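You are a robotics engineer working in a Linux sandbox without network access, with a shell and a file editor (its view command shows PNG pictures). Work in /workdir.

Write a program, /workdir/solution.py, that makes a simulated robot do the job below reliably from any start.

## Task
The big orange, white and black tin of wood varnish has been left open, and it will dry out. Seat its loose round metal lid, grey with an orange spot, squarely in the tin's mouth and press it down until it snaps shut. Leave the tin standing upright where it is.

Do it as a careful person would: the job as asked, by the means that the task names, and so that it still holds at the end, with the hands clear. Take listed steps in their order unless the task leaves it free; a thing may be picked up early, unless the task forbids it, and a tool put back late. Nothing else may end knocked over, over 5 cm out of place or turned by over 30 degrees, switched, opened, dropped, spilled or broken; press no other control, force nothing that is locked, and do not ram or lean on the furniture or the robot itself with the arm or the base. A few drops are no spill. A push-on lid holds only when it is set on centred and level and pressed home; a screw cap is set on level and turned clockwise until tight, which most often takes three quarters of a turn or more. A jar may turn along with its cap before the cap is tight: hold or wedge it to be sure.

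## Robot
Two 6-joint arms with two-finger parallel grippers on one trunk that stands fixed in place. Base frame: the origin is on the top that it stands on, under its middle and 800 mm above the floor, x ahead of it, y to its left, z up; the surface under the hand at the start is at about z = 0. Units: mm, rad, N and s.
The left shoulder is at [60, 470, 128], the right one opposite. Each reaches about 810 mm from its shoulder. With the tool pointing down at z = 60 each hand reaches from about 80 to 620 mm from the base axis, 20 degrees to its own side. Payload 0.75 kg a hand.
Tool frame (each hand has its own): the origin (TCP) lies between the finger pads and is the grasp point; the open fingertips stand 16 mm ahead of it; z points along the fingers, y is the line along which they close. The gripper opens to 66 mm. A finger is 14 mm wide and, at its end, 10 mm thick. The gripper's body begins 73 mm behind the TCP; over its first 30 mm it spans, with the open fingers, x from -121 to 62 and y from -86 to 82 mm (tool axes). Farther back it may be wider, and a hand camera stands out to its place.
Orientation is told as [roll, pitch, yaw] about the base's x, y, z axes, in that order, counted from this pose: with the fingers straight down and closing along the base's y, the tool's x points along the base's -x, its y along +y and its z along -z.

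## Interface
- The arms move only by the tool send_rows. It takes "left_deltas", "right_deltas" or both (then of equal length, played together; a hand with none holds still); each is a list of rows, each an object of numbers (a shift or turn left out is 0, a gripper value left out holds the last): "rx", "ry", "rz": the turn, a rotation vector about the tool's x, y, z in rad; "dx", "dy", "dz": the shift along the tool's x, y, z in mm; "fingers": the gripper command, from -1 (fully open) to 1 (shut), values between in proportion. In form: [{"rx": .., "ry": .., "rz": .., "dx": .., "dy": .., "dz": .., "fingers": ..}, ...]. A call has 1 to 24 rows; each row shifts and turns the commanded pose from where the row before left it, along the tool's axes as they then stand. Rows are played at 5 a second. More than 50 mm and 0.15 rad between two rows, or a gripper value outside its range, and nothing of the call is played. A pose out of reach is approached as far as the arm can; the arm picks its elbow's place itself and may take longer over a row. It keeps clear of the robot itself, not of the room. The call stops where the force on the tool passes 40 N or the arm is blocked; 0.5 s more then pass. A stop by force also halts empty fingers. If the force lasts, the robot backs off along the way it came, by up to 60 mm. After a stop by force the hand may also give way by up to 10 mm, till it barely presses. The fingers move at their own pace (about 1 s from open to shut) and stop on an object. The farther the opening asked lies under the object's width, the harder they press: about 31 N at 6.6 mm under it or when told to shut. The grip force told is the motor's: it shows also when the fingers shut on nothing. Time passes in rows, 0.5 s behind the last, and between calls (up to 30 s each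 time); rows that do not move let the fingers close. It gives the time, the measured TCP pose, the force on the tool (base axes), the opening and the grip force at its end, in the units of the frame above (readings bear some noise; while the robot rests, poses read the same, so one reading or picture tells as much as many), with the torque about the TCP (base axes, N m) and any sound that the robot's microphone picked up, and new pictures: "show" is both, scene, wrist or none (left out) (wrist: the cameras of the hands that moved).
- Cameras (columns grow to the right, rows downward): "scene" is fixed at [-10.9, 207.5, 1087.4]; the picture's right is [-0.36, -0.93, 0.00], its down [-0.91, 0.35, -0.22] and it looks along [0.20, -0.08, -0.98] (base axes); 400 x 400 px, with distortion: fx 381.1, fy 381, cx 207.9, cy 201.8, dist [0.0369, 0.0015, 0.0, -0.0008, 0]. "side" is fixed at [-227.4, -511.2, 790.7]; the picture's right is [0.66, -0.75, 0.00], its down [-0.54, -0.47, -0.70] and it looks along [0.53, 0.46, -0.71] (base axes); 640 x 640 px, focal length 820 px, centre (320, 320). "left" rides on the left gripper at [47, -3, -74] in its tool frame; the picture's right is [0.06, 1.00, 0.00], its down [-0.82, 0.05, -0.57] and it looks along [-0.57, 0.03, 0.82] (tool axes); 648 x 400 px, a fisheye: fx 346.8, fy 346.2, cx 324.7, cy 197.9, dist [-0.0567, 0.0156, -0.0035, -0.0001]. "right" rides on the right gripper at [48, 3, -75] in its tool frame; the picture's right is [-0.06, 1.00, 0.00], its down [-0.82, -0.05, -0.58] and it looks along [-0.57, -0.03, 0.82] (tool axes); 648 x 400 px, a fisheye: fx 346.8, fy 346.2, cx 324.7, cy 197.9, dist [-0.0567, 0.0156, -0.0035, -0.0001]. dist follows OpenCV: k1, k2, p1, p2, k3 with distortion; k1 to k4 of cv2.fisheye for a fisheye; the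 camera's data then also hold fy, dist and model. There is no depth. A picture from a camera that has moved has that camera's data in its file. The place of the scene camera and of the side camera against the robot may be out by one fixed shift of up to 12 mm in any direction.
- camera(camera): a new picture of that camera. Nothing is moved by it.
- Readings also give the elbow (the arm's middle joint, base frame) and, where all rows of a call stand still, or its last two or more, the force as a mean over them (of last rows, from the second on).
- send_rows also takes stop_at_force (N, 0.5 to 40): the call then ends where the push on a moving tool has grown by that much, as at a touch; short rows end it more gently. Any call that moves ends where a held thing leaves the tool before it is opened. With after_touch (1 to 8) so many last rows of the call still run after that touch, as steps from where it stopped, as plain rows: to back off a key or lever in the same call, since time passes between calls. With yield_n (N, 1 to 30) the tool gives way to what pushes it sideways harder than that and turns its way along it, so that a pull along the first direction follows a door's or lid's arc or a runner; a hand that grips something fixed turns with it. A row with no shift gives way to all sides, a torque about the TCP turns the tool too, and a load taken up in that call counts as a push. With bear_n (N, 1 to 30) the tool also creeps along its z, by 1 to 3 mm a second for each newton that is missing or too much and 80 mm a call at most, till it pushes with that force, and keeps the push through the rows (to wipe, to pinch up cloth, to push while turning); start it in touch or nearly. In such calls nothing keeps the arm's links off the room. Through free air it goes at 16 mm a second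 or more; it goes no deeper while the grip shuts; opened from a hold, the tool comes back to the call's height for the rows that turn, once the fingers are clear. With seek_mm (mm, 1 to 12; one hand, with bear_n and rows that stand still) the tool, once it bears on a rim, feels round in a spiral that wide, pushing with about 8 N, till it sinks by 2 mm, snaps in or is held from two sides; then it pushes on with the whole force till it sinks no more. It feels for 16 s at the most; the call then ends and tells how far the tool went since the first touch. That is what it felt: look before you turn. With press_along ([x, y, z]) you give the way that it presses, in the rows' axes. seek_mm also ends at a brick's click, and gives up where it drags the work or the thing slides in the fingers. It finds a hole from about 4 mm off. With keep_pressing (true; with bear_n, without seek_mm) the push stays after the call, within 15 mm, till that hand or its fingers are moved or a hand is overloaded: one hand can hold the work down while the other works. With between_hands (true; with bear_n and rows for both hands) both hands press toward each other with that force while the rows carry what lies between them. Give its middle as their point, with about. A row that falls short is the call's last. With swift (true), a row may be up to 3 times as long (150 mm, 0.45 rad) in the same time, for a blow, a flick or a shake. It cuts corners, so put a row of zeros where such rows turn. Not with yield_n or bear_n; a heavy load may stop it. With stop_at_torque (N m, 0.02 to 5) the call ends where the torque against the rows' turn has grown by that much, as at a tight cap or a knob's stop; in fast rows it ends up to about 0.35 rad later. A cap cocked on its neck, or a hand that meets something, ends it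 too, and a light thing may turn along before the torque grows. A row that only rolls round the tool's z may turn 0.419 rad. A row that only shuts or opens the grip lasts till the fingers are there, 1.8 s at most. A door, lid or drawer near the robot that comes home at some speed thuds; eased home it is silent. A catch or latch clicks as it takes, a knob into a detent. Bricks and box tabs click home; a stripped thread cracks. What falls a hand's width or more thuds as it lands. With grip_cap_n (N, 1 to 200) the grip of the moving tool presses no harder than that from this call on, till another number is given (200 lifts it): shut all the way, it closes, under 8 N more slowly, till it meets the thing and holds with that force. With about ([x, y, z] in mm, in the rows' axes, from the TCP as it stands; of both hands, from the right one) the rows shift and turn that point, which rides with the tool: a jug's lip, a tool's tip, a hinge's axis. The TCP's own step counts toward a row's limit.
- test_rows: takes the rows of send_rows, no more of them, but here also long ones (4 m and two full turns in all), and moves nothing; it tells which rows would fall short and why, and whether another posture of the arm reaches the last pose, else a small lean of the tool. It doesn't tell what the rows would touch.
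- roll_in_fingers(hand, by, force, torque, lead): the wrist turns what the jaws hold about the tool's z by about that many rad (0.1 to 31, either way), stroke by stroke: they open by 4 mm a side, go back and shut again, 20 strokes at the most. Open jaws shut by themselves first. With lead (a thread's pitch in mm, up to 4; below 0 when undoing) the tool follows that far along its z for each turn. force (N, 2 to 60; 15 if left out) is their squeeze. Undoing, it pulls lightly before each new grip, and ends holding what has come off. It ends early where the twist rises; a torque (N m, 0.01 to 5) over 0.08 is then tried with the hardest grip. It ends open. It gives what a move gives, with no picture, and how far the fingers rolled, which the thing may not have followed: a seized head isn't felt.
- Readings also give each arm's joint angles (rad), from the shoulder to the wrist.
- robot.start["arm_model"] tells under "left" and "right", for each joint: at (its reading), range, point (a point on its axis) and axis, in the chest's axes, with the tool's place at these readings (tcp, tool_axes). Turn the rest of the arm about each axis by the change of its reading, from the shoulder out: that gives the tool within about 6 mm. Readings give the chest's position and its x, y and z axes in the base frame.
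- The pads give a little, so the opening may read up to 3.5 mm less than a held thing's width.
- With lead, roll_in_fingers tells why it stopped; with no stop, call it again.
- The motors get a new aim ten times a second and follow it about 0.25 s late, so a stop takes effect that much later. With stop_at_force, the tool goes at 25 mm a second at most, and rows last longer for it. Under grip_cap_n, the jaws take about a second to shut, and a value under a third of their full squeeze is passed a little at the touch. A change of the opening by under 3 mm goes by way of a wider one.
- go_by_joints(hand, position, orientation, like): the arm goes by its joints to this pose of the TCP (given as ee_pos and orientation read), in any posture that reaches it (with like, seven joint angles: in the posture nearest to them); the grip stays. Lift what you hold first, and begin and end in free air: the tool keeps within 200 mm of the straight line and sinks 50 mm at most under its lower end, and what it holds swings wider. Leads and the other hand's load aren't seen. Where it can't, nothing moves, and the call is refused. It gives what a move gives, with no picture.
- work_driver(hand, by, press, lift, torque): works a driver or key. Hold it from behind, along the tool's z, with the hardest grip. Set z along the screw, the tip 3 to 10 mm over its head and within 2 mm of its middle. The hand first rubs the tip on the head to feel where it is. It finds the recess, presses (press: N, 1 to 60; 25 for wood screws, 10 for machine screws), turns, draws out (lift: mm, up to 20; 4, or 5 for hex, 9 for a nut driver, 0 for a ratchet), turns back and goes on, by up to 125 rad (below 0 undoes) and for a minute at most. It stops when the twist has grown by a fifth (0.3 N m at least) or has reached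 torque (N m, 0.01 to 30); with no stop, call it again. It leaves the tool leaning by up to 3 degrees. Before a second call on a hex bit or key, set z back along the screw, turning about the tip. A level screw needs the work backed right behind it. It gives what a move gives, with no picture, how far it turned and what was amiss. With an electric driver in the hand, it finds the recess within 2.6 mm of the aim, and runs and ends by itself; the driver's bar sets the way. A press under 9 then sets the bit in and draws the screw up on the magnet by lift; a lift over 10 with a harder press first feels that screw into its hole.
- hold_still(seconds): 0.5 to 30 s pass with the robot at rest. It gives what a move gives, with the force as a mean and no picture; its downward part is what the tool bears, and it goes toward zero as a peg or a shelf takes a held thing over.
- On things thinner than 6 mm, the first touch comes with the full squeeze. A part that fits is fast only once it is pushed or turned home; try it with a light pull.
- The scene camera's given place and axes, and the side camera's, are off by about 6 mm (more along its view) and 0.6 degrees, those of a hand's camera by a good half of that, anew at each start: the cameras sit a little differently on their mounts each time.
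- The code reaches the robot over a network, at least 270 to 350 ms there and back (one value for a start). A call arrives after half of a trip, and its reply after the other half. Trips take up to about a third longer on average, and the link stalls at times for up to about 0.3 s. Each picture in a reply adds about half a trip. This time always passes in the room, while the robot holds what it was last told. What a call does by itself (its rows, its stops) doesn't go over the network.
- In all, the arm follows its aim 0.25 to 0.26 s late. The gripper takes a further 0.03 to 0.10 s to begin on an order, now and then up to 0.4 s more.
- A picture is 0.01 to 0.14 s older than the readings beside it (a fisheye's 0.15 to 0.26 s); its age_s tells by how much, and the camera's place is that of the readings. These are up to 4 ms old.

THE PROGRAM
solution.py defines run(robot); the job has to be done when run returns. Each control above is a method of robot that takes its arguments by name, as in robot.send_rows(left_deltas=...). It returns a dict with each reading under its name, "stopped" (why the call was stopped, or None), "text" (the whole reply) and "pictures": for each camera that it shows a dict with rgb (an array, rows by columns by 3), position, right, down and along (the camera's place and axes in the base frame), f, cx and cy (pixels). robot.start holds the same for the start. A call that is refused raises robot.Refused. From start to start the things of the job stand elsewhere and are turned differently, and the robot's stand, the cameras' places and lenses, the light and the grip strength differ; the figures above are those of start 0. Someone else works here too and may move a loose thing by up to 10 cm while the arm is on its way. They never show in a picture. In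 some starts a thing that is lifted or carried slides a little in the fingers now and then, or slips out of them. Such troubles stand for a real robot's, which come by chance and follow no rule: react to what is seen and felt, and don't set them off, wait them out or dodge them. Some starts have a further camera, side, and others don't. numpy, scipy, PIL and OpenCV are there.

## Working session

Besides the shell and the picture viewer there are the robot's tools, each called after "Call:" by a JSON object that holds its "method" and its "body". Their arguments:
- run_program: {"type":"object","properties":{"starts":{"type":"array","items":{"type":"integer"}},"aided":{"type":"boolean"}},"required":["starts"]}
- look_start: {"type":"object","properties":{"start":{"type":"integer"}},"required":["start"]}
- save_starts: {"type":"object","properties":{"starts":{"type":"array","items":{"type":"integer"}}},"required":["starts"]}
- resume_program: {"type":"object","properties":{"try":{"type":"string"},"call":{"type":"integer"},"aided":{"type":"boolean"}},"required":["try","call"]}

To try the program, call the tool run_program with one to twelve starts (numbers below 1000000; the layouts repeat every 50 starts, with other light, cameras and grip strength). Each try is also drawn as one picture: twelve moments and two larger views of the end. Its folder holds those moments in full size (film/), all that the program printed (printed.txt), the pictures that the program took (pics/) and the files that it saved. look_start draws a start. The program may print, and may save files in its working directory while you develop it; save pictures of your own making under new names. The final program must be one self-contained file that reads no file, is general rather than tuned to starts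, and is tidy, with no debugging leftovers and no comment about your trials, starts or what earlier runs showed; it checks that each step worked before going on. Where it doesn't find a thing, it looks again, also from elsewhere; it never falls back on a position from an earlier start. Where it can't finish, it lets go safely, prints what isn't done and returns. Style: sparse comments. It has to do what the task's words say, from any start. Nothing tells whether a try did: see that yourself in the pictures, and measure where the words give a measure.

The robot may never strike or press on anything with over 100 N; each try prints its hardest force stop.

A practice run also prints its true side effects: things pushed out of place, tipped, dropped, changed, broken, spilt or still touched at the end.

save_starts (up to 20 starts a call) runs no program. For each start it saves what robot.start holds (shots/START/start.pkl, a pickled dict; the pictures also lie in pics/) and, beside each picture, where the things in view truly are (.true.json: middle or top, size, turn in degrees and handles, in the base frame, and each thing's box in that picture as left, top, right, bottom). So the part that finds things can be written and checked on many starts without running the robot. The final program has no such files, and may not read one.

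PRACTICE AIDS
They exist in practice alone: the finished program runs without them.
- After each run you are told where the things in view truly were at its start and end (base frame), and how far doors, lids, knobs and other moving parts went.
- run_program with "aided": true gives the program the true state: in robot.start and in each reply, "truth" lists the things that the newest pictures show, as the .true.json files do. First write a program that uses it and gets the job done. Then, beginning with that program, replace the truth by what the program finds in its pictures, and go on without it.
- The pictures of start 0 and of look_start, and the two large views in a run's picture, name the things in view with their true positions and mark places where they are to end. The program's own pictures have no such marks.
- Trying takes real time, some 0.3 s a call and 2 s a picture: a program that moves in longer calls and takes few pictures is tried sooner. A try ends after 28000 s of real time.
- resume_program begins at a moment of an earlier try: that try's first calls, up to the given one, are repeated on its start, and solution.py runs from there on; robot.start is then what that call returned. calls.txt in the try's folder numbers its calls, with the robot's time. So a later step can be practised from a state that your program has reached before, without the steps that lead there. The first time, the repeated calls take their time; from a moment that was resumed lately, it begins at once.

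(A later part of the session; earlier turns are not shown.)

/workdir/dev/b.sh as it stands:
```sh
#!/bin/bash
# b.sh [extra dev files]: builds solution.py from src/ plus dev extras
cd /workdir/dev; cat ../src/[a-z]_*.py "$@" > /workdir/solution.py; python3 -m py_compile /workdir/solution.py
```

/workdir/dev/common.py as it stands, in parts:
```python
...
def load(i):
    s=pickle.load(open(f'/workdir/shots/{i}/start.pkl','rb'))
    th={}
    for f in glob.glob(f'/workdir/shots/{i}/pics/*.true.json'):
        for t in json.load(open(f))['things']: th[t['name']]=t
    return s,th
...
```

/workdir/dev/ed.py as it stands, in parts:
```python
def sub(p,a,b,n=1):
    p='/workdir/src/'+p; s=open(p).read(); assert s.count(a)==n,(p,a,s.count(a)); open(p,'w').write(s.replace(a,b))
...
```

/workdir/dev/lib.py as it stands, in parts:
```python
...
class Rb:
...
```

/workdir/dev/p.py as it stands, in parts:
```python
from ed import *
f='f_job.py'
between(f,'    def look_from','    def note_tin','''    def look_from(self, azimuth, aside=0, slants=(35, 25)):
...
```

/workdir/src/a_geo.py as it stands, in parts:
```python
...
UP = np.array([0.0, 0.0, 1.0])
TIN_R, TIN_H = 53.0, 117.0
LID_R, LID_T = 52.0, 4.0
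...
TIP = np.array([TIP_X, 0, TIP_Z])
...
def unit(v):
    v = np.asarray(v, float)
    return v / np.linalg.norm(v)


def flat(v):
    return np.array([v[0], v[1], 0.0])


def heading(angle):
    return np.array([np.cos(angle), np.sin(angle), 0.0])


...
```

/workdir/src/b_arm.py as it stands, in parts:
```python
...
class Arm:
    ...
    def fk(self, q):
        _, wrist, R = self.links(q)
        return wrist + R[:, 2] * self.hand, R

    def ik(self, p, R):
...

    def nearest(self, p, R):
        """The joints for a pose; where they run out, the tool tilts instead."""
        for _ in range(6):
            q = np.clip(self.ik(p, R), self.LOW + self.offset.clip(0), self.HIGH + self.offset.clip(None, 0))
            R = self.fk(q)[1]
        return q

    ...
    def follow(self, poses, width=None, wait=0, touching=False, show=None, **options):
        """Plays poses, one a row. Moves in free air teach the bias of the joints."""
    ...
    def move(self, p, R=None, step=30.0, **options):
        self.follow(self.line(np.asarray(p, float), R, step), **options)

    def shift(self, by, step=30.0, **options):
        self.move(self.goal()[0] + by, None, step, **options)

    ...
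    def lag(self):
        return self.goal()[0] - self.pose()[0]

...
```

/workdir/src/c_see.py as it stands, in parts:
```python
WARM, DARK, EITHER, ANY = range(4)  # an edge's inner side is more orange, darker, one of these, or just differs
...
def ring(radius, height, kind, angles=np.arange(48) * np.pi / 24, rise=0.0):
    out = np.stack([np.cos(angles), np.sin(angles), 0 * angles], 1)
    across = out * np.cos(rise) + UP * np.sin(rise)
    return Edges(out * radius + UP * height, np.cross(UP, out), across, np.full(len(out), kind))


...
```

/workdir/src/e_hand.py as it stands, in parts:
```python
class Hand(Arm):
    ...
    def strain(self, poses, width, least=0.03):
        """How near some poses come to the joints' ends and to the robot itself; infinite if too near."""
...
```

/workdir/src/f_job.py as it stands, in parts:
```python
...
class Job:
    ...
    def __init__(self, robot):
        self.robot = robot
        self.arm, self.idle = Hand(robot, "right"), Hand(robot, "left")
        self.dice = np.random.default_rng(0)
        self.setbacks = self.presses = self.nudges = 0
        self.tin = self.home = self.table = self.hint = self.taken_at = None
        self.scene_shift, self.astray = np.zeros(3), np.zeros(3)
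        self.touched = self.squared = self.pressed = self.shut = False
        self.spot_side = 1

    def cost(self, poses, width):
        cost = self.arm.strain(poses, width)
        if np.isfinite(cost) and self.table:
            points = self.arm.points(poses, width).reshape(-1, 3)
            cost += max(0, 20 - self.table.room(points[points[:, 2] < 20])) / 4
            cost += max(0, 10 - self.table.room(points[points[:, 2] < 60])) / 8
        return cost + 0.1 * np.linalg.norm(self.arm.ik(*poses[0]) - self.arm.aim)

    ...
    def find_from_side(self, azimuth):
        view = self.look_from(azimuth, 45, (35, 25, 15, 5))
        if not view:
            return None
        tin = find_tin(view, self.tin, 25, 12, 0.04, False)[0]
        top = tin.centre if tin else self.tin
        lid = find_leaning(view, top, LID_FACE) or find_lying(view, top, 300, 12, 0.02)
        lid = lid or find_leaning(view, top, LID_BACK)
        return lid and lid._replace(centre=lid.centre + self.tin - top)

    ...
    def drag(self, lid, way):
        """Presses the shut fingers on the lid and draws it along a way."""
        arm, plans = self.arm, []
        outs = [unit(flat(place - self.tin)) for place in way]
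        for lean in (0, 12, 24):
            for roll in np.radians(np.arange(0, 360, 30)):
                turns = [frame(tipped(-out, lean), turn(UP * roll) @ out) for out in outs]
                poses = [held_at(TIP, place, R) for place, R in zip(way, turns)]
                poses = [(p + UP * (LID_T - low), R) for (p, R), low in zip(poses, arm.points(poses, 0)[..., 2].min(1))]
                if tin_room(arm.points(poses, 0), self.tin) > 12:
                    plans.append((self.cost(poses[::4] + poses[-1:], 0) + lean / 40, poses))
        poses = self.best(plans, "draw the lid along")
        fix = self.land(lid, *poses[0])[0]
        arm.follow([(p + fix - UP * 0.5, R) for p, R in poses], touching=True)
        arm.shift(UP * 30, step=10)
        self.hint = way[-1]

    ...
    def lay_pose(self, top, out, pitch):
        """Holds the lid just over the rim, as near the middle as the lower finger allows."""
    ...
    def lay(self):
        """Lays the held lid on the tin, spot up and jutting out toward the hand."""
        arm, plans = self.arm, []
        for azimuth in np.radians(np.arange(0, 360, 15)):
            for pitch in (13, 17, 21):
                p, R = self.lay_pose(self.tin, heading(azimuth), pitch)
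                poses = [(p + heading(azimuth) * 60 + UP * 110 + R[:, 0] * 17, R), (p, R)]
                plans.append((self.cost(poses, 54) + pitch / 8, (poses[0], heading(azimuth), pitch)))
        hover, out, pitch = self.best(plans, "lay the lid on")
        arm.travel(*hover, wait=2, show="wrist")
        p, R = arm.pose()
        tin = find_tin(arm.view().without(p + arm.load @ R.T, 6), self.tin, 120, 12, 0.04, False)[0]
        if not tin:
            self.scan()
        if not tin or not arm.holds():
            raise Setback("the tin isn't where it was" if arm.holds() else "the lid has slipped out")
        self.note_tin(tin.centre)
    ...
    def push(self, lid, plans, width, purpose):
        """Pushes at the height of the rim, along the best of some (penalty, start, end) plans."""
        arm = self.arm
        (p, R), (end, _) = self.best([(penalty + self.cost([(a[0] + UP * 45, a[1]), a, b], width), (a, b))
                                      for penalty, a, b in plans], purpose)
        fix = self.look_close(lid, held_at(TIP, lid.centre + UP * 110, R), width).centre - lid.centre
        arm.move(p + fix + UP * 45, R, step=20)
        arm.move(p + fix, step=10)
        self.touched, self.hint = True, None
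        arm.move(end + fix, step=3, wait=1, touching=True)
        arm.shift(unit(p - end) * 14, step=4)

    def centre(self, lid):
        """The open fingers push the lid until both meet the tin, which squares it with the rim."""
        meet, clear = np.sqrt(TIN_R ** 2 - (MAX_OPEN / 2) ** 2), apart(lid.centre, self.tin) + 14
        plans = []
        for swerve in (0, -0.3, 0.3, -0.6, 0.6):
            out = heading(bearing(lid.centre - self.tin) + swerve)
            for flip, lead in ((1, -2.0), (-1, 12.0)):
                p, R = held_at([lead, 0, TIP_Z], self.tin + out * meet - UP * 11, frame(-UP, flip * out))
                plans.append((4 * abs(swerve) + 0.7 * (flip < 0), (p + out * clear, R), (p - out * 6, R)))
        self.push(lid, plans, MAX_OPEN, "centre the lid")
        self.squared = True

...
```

```bash
cd /workdir; cat src/c_see.py; cat dev/spy.py dev/ed.py dev/lib.py dev/p5.py dev/tr.py
```

```text
WARM, DARK, EITHER, ANY = range(4)  # an edge's inner side is more orange, darker, one of these, or just differs
Edges = namedtuple("Edges", "at along across kind")
Found = namedtuple("Found", "centre normal score edges")


def ring(radius, height, kind, angles=np.arange(48) * np.pi / 24, rise=0.0):
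    out = np.stack([np.cos(angles), np.sin(angles), 0 * angles], 1)
    across = out * np.cos(rise) + UP * np.sin(rise)
    return Edges(out * radius + UP * height, np.cross(UP, out), across, np.full(len(out), kind))


def joined(parts):
    return Edges(*(np.concatenate(field) for field in zip(*parts)))


def tin_edges(eye, covered=False):
    """The edges that the tin shows to an eye, both counted from the middle of its mouth."""
    toward, away = bearing(eye), np.hypot(eye[0], eye[1])
    half = np.arccos(min(1, TIN_R / away))
    parts = [ring(MOUTH_R, 0, EITHER, np.arange(24) * np.pi / 12) if covered else ring(MOUTH_R, 0, WARM),
             ring(RIM_R, 0, ANY, toward + np.linspace(half, 2 * np.pi - half, 72 if covered else 32))]
    if away - TIN_R > 0.2 * eye[2]:
        near = toward + np.linspace(-half, half, 24) * 0.85
        parts += [ring(BODY_R, BAND_Z, WARM, near, np.pi / 2), ring(FOOT_R, 1 - TIN_H, ANY, near[::2], -np.pi / 4)]
        for height in np.linspace(-12, 12 - TIN_H, 8):
            sides = ring(BODY_R, height, ANY, toward + np.array([-half, half]))
            parts.append(sides._replace(along=np.array([UP, UP])))
    return joined(parts)


def finger_edges(width):
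    parts, s = [], np.linspace(0.2, 0.8, 8)[:, None]
    for side in (-1, 1):
        corners = np.array([[10.0, 4.2, 11.8], [8.7, 0, TIP_Z], [-1.6, 0, TIP_Z], [-2.9, 0, 5.0]])
        corners = (corners + [0, width / 2, 0]) * [1, side, 1]
        outward = np.array([[0, 1.0, 1], [0, -1, 0], [0, -1, 0]]) * [1, side, 1]
        for a, b, out in zip(corners, corners[1:], outward):
            parts.append(Edges(a + (b - a) * s, unit(b - a) + 0 * s, unit(out) + 0 * s, np.full(len(s), DARK)))
    return joined(parts)


SPOT = ring(SPOT_R, 0, WARM)
LID_FACE = joined([ring(EDGE_R, 0, ANY), SPOT])
LID_BACK = ring(EDGE_R, 0, DARK)
TIN_TOP = joined([ring(MOUTH_R, 0, WARM), ring(RIM_R, 0, ANY)])


def sample(image, uv):
    spots = uv.reshape(-1, 2).astype(np.float32)
    spots = np.pad(spots, ((0, -len(spots) % 1024), (0, 0))).reshape(-1, 1024, 2)
    values = cv2.remap(image, spots, None, cv2.INTER_LINEAR, borderMode=cv2.BORDER_REPLICATE)
    return values.ravel()[:uv.size // 2].reshape(uv.shape[:-1])


class View:
    """A picture with its camera, and the parts of it that nothing covers."""

    def __init__(self, picture, shift=0.0, spin=np.eye(3)):
        self.eye = spin @ picture["position"] + shift
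        self.axes = spin @ np.array([picture["right"], picture["down"], picture["along"]]).T
        self.focal = np.array([picture["f"], picture.get("fy", picture["f"])])
        self.middle = np.array([picture["cx"], picture["cy"]])
        self.dist = np.array(picture.get("dist", [0] * 5), float)
        self.fisheye = picture.get("model") == "fisheye"
        rgb = cv2.GaussianBlur(picture["rgb"].astype(np.float32), (0, 0), 0.7)
        self.light = np.log(rgb.mean(2) + 15) / 0.25
        self.warm = (rgb[..., 0] - rgb[..., 2]) / 30
        self.open = np.pad(np.ones_like(self.warm)[2:-2, 2:-2], 2)

    def project(self, points):
        x, y, z = np.moveaxis((points - self.eye) @ self.axes, -1, 0)
        k = self.dist
        if self.fisheye:
            r = np.hypot(x, y) + 1e-9
            t = np.minimum(np.arctan2(r, z), 1.4)
            gain = t * np.polyval([k[3], k[2], k[1], k[0], 1], t * t) / r
            u, v = x * gain, y * gain
        else:
            x, y = x / z, y / z
            r = x * x + y * y
            gain = np.polyval([k[4], k[1], k[0], 1], r)
            u = x * gain + 2 * k[2] * x * y + k[3] * (r + 2 * x * x)
            v = y * gain + 2 * k[3] * x * y + k[2] * (r + 2 * y * y)
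        return np.stack([u, v], -1) * self.focal + self.middle

    def shows(self, points):
        return sample(self.open, self.project(points)) > 0.5

    def without(self, points, margin=2):
        view = copy.copy(self)
        view.open = self.open.copy()
        hull = cv2.convexHull(self.project(points).round().astype(np.int32))
        cv2.fillConvexPoly(view.open, hull, 0)
        cv2.polylines(view.open, [hull], True, 0, 2 * margin)
        return view

    def contrast(self, kind, inner, outer):
        warm = sample(self.warm, inner) - sample(self.warm, outer)
        light = sample(self.light, outer) - sample(self.light, inner)
        return np.choose(kind, [warm, light, np.maximum(warm, light / 2), np.abs(light)])

    def scores(self, edges, centres, axes, reach):
        """How well the edges show, from 0 to 1, at each of many poses."""
        at = centres[:, None] + edges.at @ np.swapaxes(axes, -1, -2)
        reach = max(reach, 1.3 * np.linalg.norm(centres.mean(0) - self.eye) / self.focal[0])
        across = reach * edges.across @ np.swapaxes(axes, -1, -2)
        inner, outer = self.project(at - across), self.project(at + across)
        seen = sample(self.open, (inner + outer) / 2) > 0.5
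        votes = np.clip(self.contrast(edges.kind, inner, outer), -1, 1)
        votes = np.where(edges.kind == ANY, 1.5 * votes - 0.5, votes)
        return (votes * seen).sum(1) / np.maximum(seen.sum(1) + 4, 0.5 * len(edges.at))

    def search(self, edges, centres, normals=UP[None], reach=3.0):
        scores = self.scores(edges, centres, np.array([facing(n) for n in normals]), reach)
        best = scores.argmax()
        return Found(centres[best % len(centres)], normals[best % len(normals)], scores[best], edges)

    def rate(self, edges, found, reach=2.0):
        return self.search(edges, found.centre[None], found.normal[None], reach).score

    def fit(self, edges, guess, lean=0.02, lift=20.0, reaches=(4, 3, 2, 1.5, 1.5)):
        """Refines a place and a normal; lean and lift tell how far off the normal and the height may be."""
        base, x = facing(guess.normal), np.r_[guess.centre, 0, 0]
        units = np.array([1, 1, 1, 0.01, 0.01])
        prior = 1 / np.array([20, 20, lift, lean, lean])

        def pixels(x, offset=0.0):
            return self.project(x[:3] + (edges.at + offset) @ (base @ turn([x[3], x[4], 0])).T)

        for reach in reaches:
            uv = pixels(x)
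            along = pixels(x, edges.along) - uv
            normal = along[:, ::-1] * [1, -1] / np.linalg.norm(along, axis=1, keepdims=True)
            normal *= np.sign(((pixels(x, edges.across) - uv) * normal).sum(1))[:, None]
            width = max(1.5, reach * self.focal[0] / np.linalg.norm(x[:3] - self.eye))
            steps = np.arange(-width, width, 0.25)
            line = uv[:, None] + normal[:, None] * steps[:, None]
            strength = self.contrast(edges.kind[:, None], line - normal[:, None], line + normal[:, None])
            best = (strength * np.exp(-0.5 * (steps / width) ** 2)).argmax(1)
            target = line[np.arange(len(uv)), best]
            trust = np.clip(strength[np.arange(len(uv)), best] * 2 - 0.3, 0, 1) * (sample(self.open, target) > 0.5)
            trust *= np.where(edges.kind == WARM, 4, 1)
            slopes = np.stack([((pixels(x + d) - uv) * normal).sum(1) for d in np.diag(units)], 1) / units
            step = np.zeros(5)
            for _ in range(6):
                miss = steps[best] - slopes @ step
                weighted = slopes.T * trust / (1 + (miss / max(0.5, width / 4)) ** 2)
                step = np.linalg.solve(weighted @ slopes + np.diag(prior ** 2),
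                                       weighted @ steps[best] - prior ** 2 * (x - np.r_[guess.centre, 0, 0]))
            x = x + step
        found = Found(x[:3], (base @ turn([x[3], x[4], 0]))[:, 2], 0.0, edges)
        return found._replace(score=self.rate(edges, found))




import pickle, time, traceback
np.set_printoptions(precision=1, suppress=True, linewidth=200)
class Spy:
    def __init__(s,r): s.r=r; s.start=r.start; s.Refused=r.Refused; s.log=[r.start]; s.tags=[]; s.lines=[]
    def __getattr__(s,n):
        def f(*a,**k):
            rep=getattr(s.r,n)(*a,**k); s.log.append(rep)
            if rep.get('stopped'): print('STOP',len(s.log)-1,rep['stopped'][:100]); s.lines.append('STOP %d %s'%(len(s.log)-1,rep['stopped'][:100]))
            if rep.get('heard'): s.lines.append('HEARD %d %s'%(len(s.log)-1,rep['heard']))
            return rep
        return f
    def thing(s,name):
        for rep in s.log[::-1]:
            for t in (rep.get('truth') or []):
                if t['name']==name: return t
def _wrap(name):
    f=getattr(Job,name)
    def g(self,*a,**k):
        b=self.robot; n0=len(b.log); r=None
        st=(self.arm.offset.copy(),self.arm.mount.copy(),self.tin,self.scene_shift.copy())
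        try:
            r=f(self,*a,**k); return r
        finally:
            b.tags.append((name,n0,len(b.log)-1,st)); m=''
            T,L=b.thing('wood varnish tin'),b.thing('lid')
            if name=='prepare': m='off %s'%np.degrees(self.arm.offset)
            if name=='survey' and r:
                m='%s %s t%.0f home %s'%('F' if r.edges is LID_FACE else 'B',r.centre-flat(self.tin),np.degrees(np.arccos(r.normal[2])),(self.tin-self.home)[:2])
                if T and L: m+=' | %s t%d'%(np.array(L['centre'])-flat(T['centre']),L['tilt'])
            if name=='look_close' and r: m='fix %s %.2f'%(r.centre-a[0].centre,r.score)
            if name in('raise_flat','take_leaning'): m='open %.1f'%self.arm.read('opening')
            b.lines.append('%s %d %s'%(name,len(b.log)-1,m))
    setattr(Job,name,g)
for _n in ('prepare','survey','look_close','drag','raise_flat','take_leaning','lay','centre','press','put_back'): _wrap(_n)
_run=run
def run(robot):
    b=Spy(robot)
    try: _run(b)
    except Exception: traceback.print_exc(limit=-4); print(traceback.format_exc(limit=-4))
    open('stages.txt','w').write('\n'.join(b.lines)+'\n'); print(' '.join(t[0][:4] for t in b.tags if t[0] not in('survey','look_close','prepare')))
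    pickle.dump((b.log,b.tags),open('log.pkl','wb'))
def sub(p,a,b,n=1):
    p='/workdir/src/'+p; s=open(p).read(); assert s.count(a)==n,(p,a,s.count(a)); open(p,'w').write(s.replace(a,b))
def between(p,a,b,new):
    p='/workdir/src/'+p; s=open(p).read(); i=s.index(a); j=s.index(b,i) if b else len(s); open(p,'w').write(s[:i]+new+s[j:])
from common import *
import time
for f in sorted(glob.glob('../src/[a-z]_*.py')): exec(open(f).read())
np.set_printoptions(precision=1, suppress=True, linewidth=200)
STARTS=(1,4,6,13,16,19,24,25,44,49)
class Rb:
    def __init__(s,start): s.start=start
def draw(im,v,e,f,col,k=1):
    P=f.centre+e.at@facing(f.normal).T
    for u,ok in zip(v.project(P),v.shows(P)):
        if ok: cv2.circle(im,tuple(int(round((a+.5)*k-.5)) for a in u),1,col,-1)
def lidnormal(t,tin):
    if t['tilt']<5 or t['tilt']>175: return UP
    u=unit(flat(np.array(t['centre'])-tin)); a=np.radians(t['tilt']); return u*np.sin(a)+UP*np.cos(a)
def replay(r):
    log,tags=runlog(r); return log,tags
def hand_at(log,st):
    H=Hand(Rb(log[0]),'right'); H.offset,H.mount=st[0],st[1]; return H
def pics(log,a=0,b=None):
    return [i for i in range(a,(b or len(log)-1)+1) if 'right' in (log[i].get('pictures') or {})]
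from lib import *
s,th=load(0)
for t in [(68,-226),(56,-243),(60,-228),(40,-211)]:
  for side in (1,-1):
    J=Job(Rb(s)); A=J.arm; J.tin=np.array([*t,117.]); J.spot_side=side
    A.load=TIP+[0,0,LID_R-22]+ring(LID_R,0,ANY).at[:,[0,2,1]]
    print(t,side)
    for az in range(-180,180,15):
        o=[]
        for pitch in (13,21,29):
            p,R=J.lay_pose(J.tin,heading(np.radians(az)),pitch); hov=(p+heading(np.radians(az))*60+UP*110+R[:,0]*17,R)
            o.append((A.strain([(p,R)],54),A.strain([hov],54),np.round(A.ik(p,R),2).tolist()))
        if any(np.isfinite(x[0]) for x in o): print('  az',az,' | '.join('%.1f %.1f %s'%x for x in o))
from lib import *
import sys
# tr.py run stage [nth]: trace of a stage
r,stage=sys.argv[1:3]; log,tags=runlog(r)
for t in [t for t in tags if t[0]==stage][int(sys.argv[3]) if len(sys.argv)>3 else 0:][:1]:
    mv=lambda s: sum(np.abs(np.subtract(log[i][s+'_ee_pos'],log[t[1]-1].get(s+'_ee_pos',log[0][s+'_ee_pos']))).sum() for i in range(t[1],t[2]+1) if s+'_ee_pos' in log[i])
    S=max(('left','right'),key=mv)
    H=Hand(Rb(log[0]),S); H.offset,H.mount=t[3][0],t[3][1]; T0=np.array(truth(log,'wood varnish tin',t[1])['centre']); L0=np.array(truth(log,'lid',t[1])['centre'])
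    T1=np.array(truth(log,'wood varnish tin',t[2]+1)['centre'])
    u=unit(flat(T0-L0)) if apart(T0,L0)>2.5 else unit(T1-T0) if apart(T0,T1)>3 else np.array([1.,0,0]); v=np.cross(UP,u); M=np.array([u,v,UP]); O=flat(T0)
    print(S,'u',u,'tin',T0,'mine',t[3][2])
    for i in range(t[1],t[2]+1):
        rep=log[i]
        if 'right_ee_pos' not in rep: continue
        p,R=H.pose(rep); th={x['name']:x for x in rep.get('truth') or []}; L=th.get('lid'); T=th.get('wood varnish tin')
        print(i,'%.1f'%rep['time_s'],'tip',M@(p+R@TIP-flat(t[3][2])),'z',(M@R[:,2]*57.3)[:2],'x',(M@R[:,0])[:2],'op %.1f f %.0f'%(rep[S+'_opening'],rep[S+'_finger_force']),'F',M@rep[S+'_ft_force'],'| L',*((M@(L['centre']-O),L['tilt']) if L else ()),'T',*((M@(T['centre']-O),T.get('tilt')) if T else ()))
```

```bash
cd /workdir/dev; cat > e1.py <<'EOF'
from ed import *
sub('b_arm.py','''    def nearest(self, p, R):
        """The joints for a pose; where they run out, the tool tilts instead."""
        for _ in range(6):
            q = np.clip(self.ik(p, R), self.LOW + self.offset.clip(0), self.HIGH + self.offset.clip(None, 0))
''','''    def nearest(self, p, R, spare=0.0):
        """The joints for a pose; where they run out, the tool tilts instead."""
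        low, high = self.LOW + self.offset.clip(0) + spare, self.HIGH + self.offset.clip(None, 0) - spare
        for _ in range(6):
            q = np.clip(self.ik(p, R), low, high)
''')
sub('f_job.py','''                poses = [(p + heading(azimuth) * 60 + UP * 110 + R[:, 0] * 17, R), (p, R)]
                plans.append((self.cost(poses, 54) + pitch / 8, (poses[0], heading(azimuth), pitch)))
''','''                hover = arm.fk(arm.nearest(p + heading(azimuth) * 60 + UP * 110 + R[:, 0] * 17, R, 0.05))
                plans.append((self.cost([hover, (p, R)], 54) + pitch / 8, (hover, heading(azimuth), pitch)))
''')
sub('f_job.py','''        arm.follow([(p + fix - UP * 0.5, R) for p, R in poses], touching=True)
''','''        self.drags += 1
        arm.follow([(p + fix - UP * min(0.4 + 0.8 * self.drags, 2.4), R) for p, R in poses], touching=True)
''')
sub('f_job.py','self.setbacks = self.presses = self.nudges = 0','self.setbacks = self.drags = self.presses = self.nudges = 0')
sub('f_job.py','''        arm.move(end + fix, step=3, wait=1, touching=True)
        arm.shift(unit(p - end) * 14, step=4)
''','''        ahead = unit(end - p)
        arm.move(end + fix, step=3, wait=1, touching=True)
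        arm.shift(ahead * np.clip(arm.lag() @ ahead, 0, 8), step=3, wait=1, touching=True)
        arm.shift(-ahead * 18, step=4)
''')
sub('f_job.py','(p - out * 6, R)))','(p - out * 4, R)))')
EOF
python3 e1.py; cat common.py | head -40; cat sv.py; cat bite.py; cat ../runs/027_start113/stages.txt ../runs/027_start119/stages.txt ../runs/027_start139/stages.txt
```

```text
import pickle,json,glob,os,numpy as np,cv2
from PIL import Image
def load(i):
    s=pickle.load(open(f'/workdir/shots/{i}/start.pkl','rb'))
    th={}
    for f in glob.glob(f'/workdir/shots/{i}/pics/*.true.json'):
        for t in json.load(open(f))['things']: th[t['name']]=t
    return s,th
def proj(p,P):
    P=np.atleast_2d(np.array(P,float))-np.array(p['position'])
    x,y,z=P@np.array(p['right']),P@np.array(p['down']),P@np.array(p['along'])
    m=p.get('model');d=p.get('dist')
    if m=='fisheye':
        r=np.hypot(x,y)+1e-9;t=np.arctan2(r,z)
        td=t*(1+d[0]*t**2+d[1]*t**4+d[2]*t**6+d[3]*t**8)
        u,v=x/r*td,y/r*td
    else:
        u,v=x/z,y/z
        if d is not None:
            r2=u*u+v*v;k=1+d[0]*r2+d[1]*r2**2+d[4]*r2**3
            u,v=u*k+2*d[2]*u*v+d[3]*(r2+2*u*u),v*k+d[2]*(r2+2*v*v)+2*d[3]*u*v
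    return np.stack([p['f']*u+p['cx'],p.get('fy',p['f'])*v+p['cy']],1)
def sheet(ims,cols,path):
    h=max(i.shape[0] for i in ims);w=max(i.shape[1] for i in ims)
    rows=(len(ims)+cols-1)//cols
    S=np.zeros((rows*h,cols*w,3),np.uint8)
    for k,i in enumerate(ims):
        S[k//cols*h:k//cols*h+i.shape[0],k%cols*w:k%cols*w+i.shape[1]]=i
    Image.fromarray(S).save(path)
def label(im,t):
    im=np.ascontiguousarray(im)
    cv2.putText(im,str(t),(3,14),0,0.5,(0,0,0),3);cv2.putText(im,str(t),(3,14),0,0.5,(255,255,0),1)
    return im
def crop(p,P,mm,size):
    uv=proj(p,P)[0];d=np.linalg.norm(np.array(P)-p['position']);r=mm*p['f']/d
    s=size/(2*r)
    M=np.array([[s,0,size/2-uv[0]*s],[0,s,size/2-uv[1]*s]])
    return cv2.warpAffine(p['rgb'],M,(size,size),flags=cv2.INTER_CUBIC)
def ortho(p,c,half,res,n=None):
    g=np.arange(-half,half,res)+res/2
from lib import *
import sys
# sv.py run call...: side-view fits
r=sys.argv[1]; log,tags=runlog(r); ims=[]
for i in map(int,sys.argv[2:]):
    t=[t for t in tags if t[1]<=i<=t[2]][0]; H=hand_at(log,t[3]); v=H.view(log[i]); mine=t[3][2]
    L=truth(log,'lid',i+1); T=flat(truth(log,'wood varnish tin',i+1)['centre'])
    im=cv2.resize(log[i]['pictures']['right']['rgb'],None,fx=2,fy=2,interpolation=cv2.INTER_CUBIC); im[cv2.resize(v.open,None,fx=2,fy=2)<.5]//=2
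    tin=find_tin(v,mine,25,12,.04,False)[0]; top=tin.centre if tin else mine
    if tin: draw(im,v,tin.edges,tin,(0,255,0),2)
    lid=find_leaning(v,top,LID_FACE)
    if lid: draw(im,v,lid.edges,lid,(255,0,255),2)
    print(i,'tin',top-mine,'%.2f'%(tin.score if tin else 0),'lid',lid and (lid.centre-flat(top),np.degrees(np.arccos(lid.normal[2])).round(),lid.score.round(2)),'true',np.array(L['centre'])-T,L['tilt'])
    u=np.clip((v.project(flat(mine)+UP*60)*2).astype(int),[300,300],[1296-300,800-300]); ims.append(label(im[u[1]-300:u[1]+300,u[0]-300:u[0]+300],f'{r} {i}'))
sheet(ims,3,'v.png')
from lib import *
import sys
for r in sorted(sum([glob.glob('../runs/%s*'%a) for a in sys.argv[1:]],[])):
    r=r.split('/')[-1]
    try: log,tags=runlog(r)
    except Exception: continue
    for k,t in enumerate(tags):
        if t[0]=='lay' and t[2]>t[1] and k+1<len(tags) and pics(log,t[1],t[2]):
            i=pics(log,t[1],t[2])[0]; H=hand_at(log,t[3]); p,R=H.pose(log[i]); L=truth(log,'lid',i+1); T=truth(log,'wood varnish tin',i+1)
            if not L: continue
            c=(np.array(L['centre'])-flat(T['centre'])+flat(tags[k+1][3][2])-p)@R-TIP
            L2=truth(log,'lid',t[2]+2); T2=truth(log,'wood varnish tin',t[2]+2)
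            print(r,tags[k-1][0][:5],'lid in hand',c,'bite %.0f'%(52-np.hypot(c[0],c[2])),'laid %.0f'%apart(L2['centre'],T2['centre']))
prepare 7 off [-0.  -0.  -0.2 -6.6 -0.1 -2.5]
survey 13 F [ 36.8 -56.4  60. ] t75 home [-0.9 -0.3] | [ 38. -54.  50.] t76
look_close 15 fix [-1.1 -5.8 -1.3] 0.74
take_leaning 20 open 0.0
survey 30 F [ 51.  -48.2  49.1] t72 home [-0.9 -0.6] | [ 54. -48.  49.] t72
look_close 32 fix [ 2.3  1.5 -1.7] 0.80
take_leaning 37 open 2.1
lay 47 
survey 50 F [ -9.1 -27.7 120. ] t1 home [2.1 2.2] | [ -7. -28. 119.] t0
look_close 52 fix [ 1.3 -3.8  0.1] 0.92
centre 56 
survey 58 F [  0.5  -0.3 120. ] t0 home [4.6 4.7] | [  1.  -1. 119.] t0
look_close 59 fix [ 0.9  0.  -0.2] 0.92
HEARD 64 snap
press 70 
survey 72 F [ -0.5   0.3 120. ] t0 home [3.9 5.4] | [  0.   0. 119.] t0
prepare 7 off [-0.  -0.4 -0.7 -2.9 -0.4  4.4]
survey 8 F [139.1   6.4   3. ] t1 home [ 1.6 -1.7] | [140.   6.   2.] t0
look_close 9 fix [0.4 1.2 2.4] 0.90
drag 18 
survey 20 F [120.9  10.    3. ] t1 home [-0.5 -0.8] | [120.   8.   2.] t0
look_close 21 fix [ 1.3 -3.8  1.7] 0.93
raise_flat 35 open 2.4
STOP 41 stopped in row 4 (right hand): the held thing left the tool; the commanded pose is now the measured 
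lay 41 
survey 44 F [  9.1 -14.1 120. ] t0 home [-21.5  -0.7] | [  9. -15. 119.] t0
look_close 45 fix [ 2.  -0.2 -1.3] 0.92
centre 49 
survey 51 F [ -0.    0.1 120. ] t0 home [-24.4   6.3] | [  1.  -1. 119.] t0
look_close 52 fix [-0.8  1.6 -1.3] 0.92
HEARD 57 snap
press 62 
survey 64 F [ -0.2   0.5 120. ] t0 home [-24.8   6.7] | [  0.   0. 119.] t0
look_close 65 fix [-0.4  1.9  0.1] 0.92
put_back 69 
survey 71 F [ -0.4   0.4 120. ] t0 home [-8.7  2.4] | [  0.   0. 119.] t0
look_close 72 fix [-0.9  1.7  0.1] 0.92
put_back 76 
survey 78 F [ -0.3   0.5 120. ] t0 home [-8.9  1.7] | [  0.   0. 119.] t0
look_close 79 fix [-0.9  2.1 -0.2] 0.92
put_back 83 
survey 85 F [ -0.3   0.5 120. ] t0 home [-7.4  1.1] | [  0.   0. 119.] t0
prepare 7 off [-0.  -0.2 -0.7  4.   0.8 -2.8]
survey 9 F [127.1 -53.3   3. ] t1 home [ 1.7 -1.2] | [126. -55.   2.] t0
look_close 10 fix [-1.1  1.9 -1.3] 0.89
drag 19 
survey 21 F [119.3 -49.1   3. ] t0 home [ 1.9 -1. ] | [119. -51.   2.] t0
look_close 22 fix [-0.8  1.9 -1.1] 0.88
drag 32 
survey 34 F [114.8 -46.3   3. ] t0 home [ 1.8 -0.9] | [114. -47.   2.] t0
look_close 35 fix [-1.3  1.9 -0.8] 0.85
drag 45 
survey 47 F [109.  -41.9   3. ] t1 home [ 1.8 -1.2] | [108. -43.   2.] t0
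look_close 48 fix [ 0.2  5.5 -2.3] 0.88
raise_flat 63 open 2.5
lay 63 
lay 64 
lay 65 
lay 66 
lay 67 
lay 67 
lay 67 
lay 67 
```

```bash
cd /workdir/dev; cat > e2.py <<'EOF'
from ed import *
sub('f_job.py','''        top = tin.centre if tin else self.tin
        lid = find_leaning''','''        top = tin.centre if tin and abs(tin.centre[2] - TIN_H) < 8 else self.tin
        lid = find_leaning''')
EOF
python3 e2.py; cat > p6.py <<'EOF'
from lib import *
import sys
# lay feasibility
for i in range(50):
    s,th=load(i); T=np.array(th['wood varnish tin']['centre']); L=np.array(th['lid']['centre']); u=unit(flat(T-L)); o=[]
    for d in (0,25):
      for side in (1,-1):
        J=Job(Rb(s)); A=J.arm; J.tin=flat(T)+UP*117+u*d; J.spot_side=side
        A.load=TIP+[0,0,LID_R-22]+ring(LID_R,0,ANY).at[:,[0,2,1]]
        cs=[]
        for az in np.radians(np.arange(0,360,15)):
            for pitch in (13,21):
                p,R=J.lay_pose(J.tin,heading(az),pitch)
                if not np.isfinite(A.strain([(p,R)],54)): continue
                hover=A.fk(A.nearest(p+heading(az)*60+UP*110+R[:,0]*17,R,0.05))
                cs.append(A.strain([hover,(p,R)],54))
        o.append('%d/%.1f'%(np.isfinite(cs).sum(),min(cs,default=9)))
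    if min(int(x.split('/')[0]) for x in o)<14: print(i,T[:2],o)
EOF
time python3 p6.py
```

```text
Traceback (most recent call last):
  File "/workdir/dev/p6.py", line 5, in <module>
    s,th=load(i); T=np.array(th['wood varnish tin']['centre']); L=np.array(th['lid']['centre']); u=unit(flat(T-L)); o=[]
                                                                           ~~^^^^^^^
KeyError: 'lid'

real	0m1.062s
user	0m1.044s
sys	0m0.139s
```

```bash
cd /workdir/dev; sed -i "s/L=np.array(th\['lid'\]\['centre'\])/L=np.array(th.get('lid',{'centre':T+[50,0,0]})['centre'])/" p6.py; time python3 p6.py
```

```text
5 [181.  38.] ['16/0.0', '12/0.4', '12/0.0', '12/0.1']
6 [158. -78.] ['17/0.0', '14/0.0', '20/0.0', '13/0.0']
8 [179. -58.] ['16/0.0', '14/0.0', '16/0.0', '13/0.5']
27 [169. -52.] ['15/0.0', '13/0.0', '18/0.0', '12/0.0']
29 [200. -12.] ['18/0.0', '13/0.6', '17/0.0', '12/0.3']
30 [141.  43.] ['15/0.0', '11/0.6', '14/0.0', '11/0.6']
32 [161.  21.] ['16/0.0', '13/0.6', '15/0.0', '12/0.2']
33 [164.  40.] ['15/0.0', '12/0.3', '15/0.0', '12/0.2']
35 [131.  61.] ['15/0.0', '11/0.6', '14/0.0', '10/0.5']
36 [162.  76.] ['13/0.0', '11/0.2', '12/0.0', '8/0.5']
43 [153. -29.] ['17/0.0', '14/0.5', '16/0.0', '13/0.2']
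48 [177. -30.] ['16/0.0', '13/0.5', '17/0.0', '12/0.6']
real	0m53.010s
user	0m52.594s
sys	0m0.231s
```

```bash
cd /workdir/dev; ./b.sh spy.py
```

```text
(no output)
```

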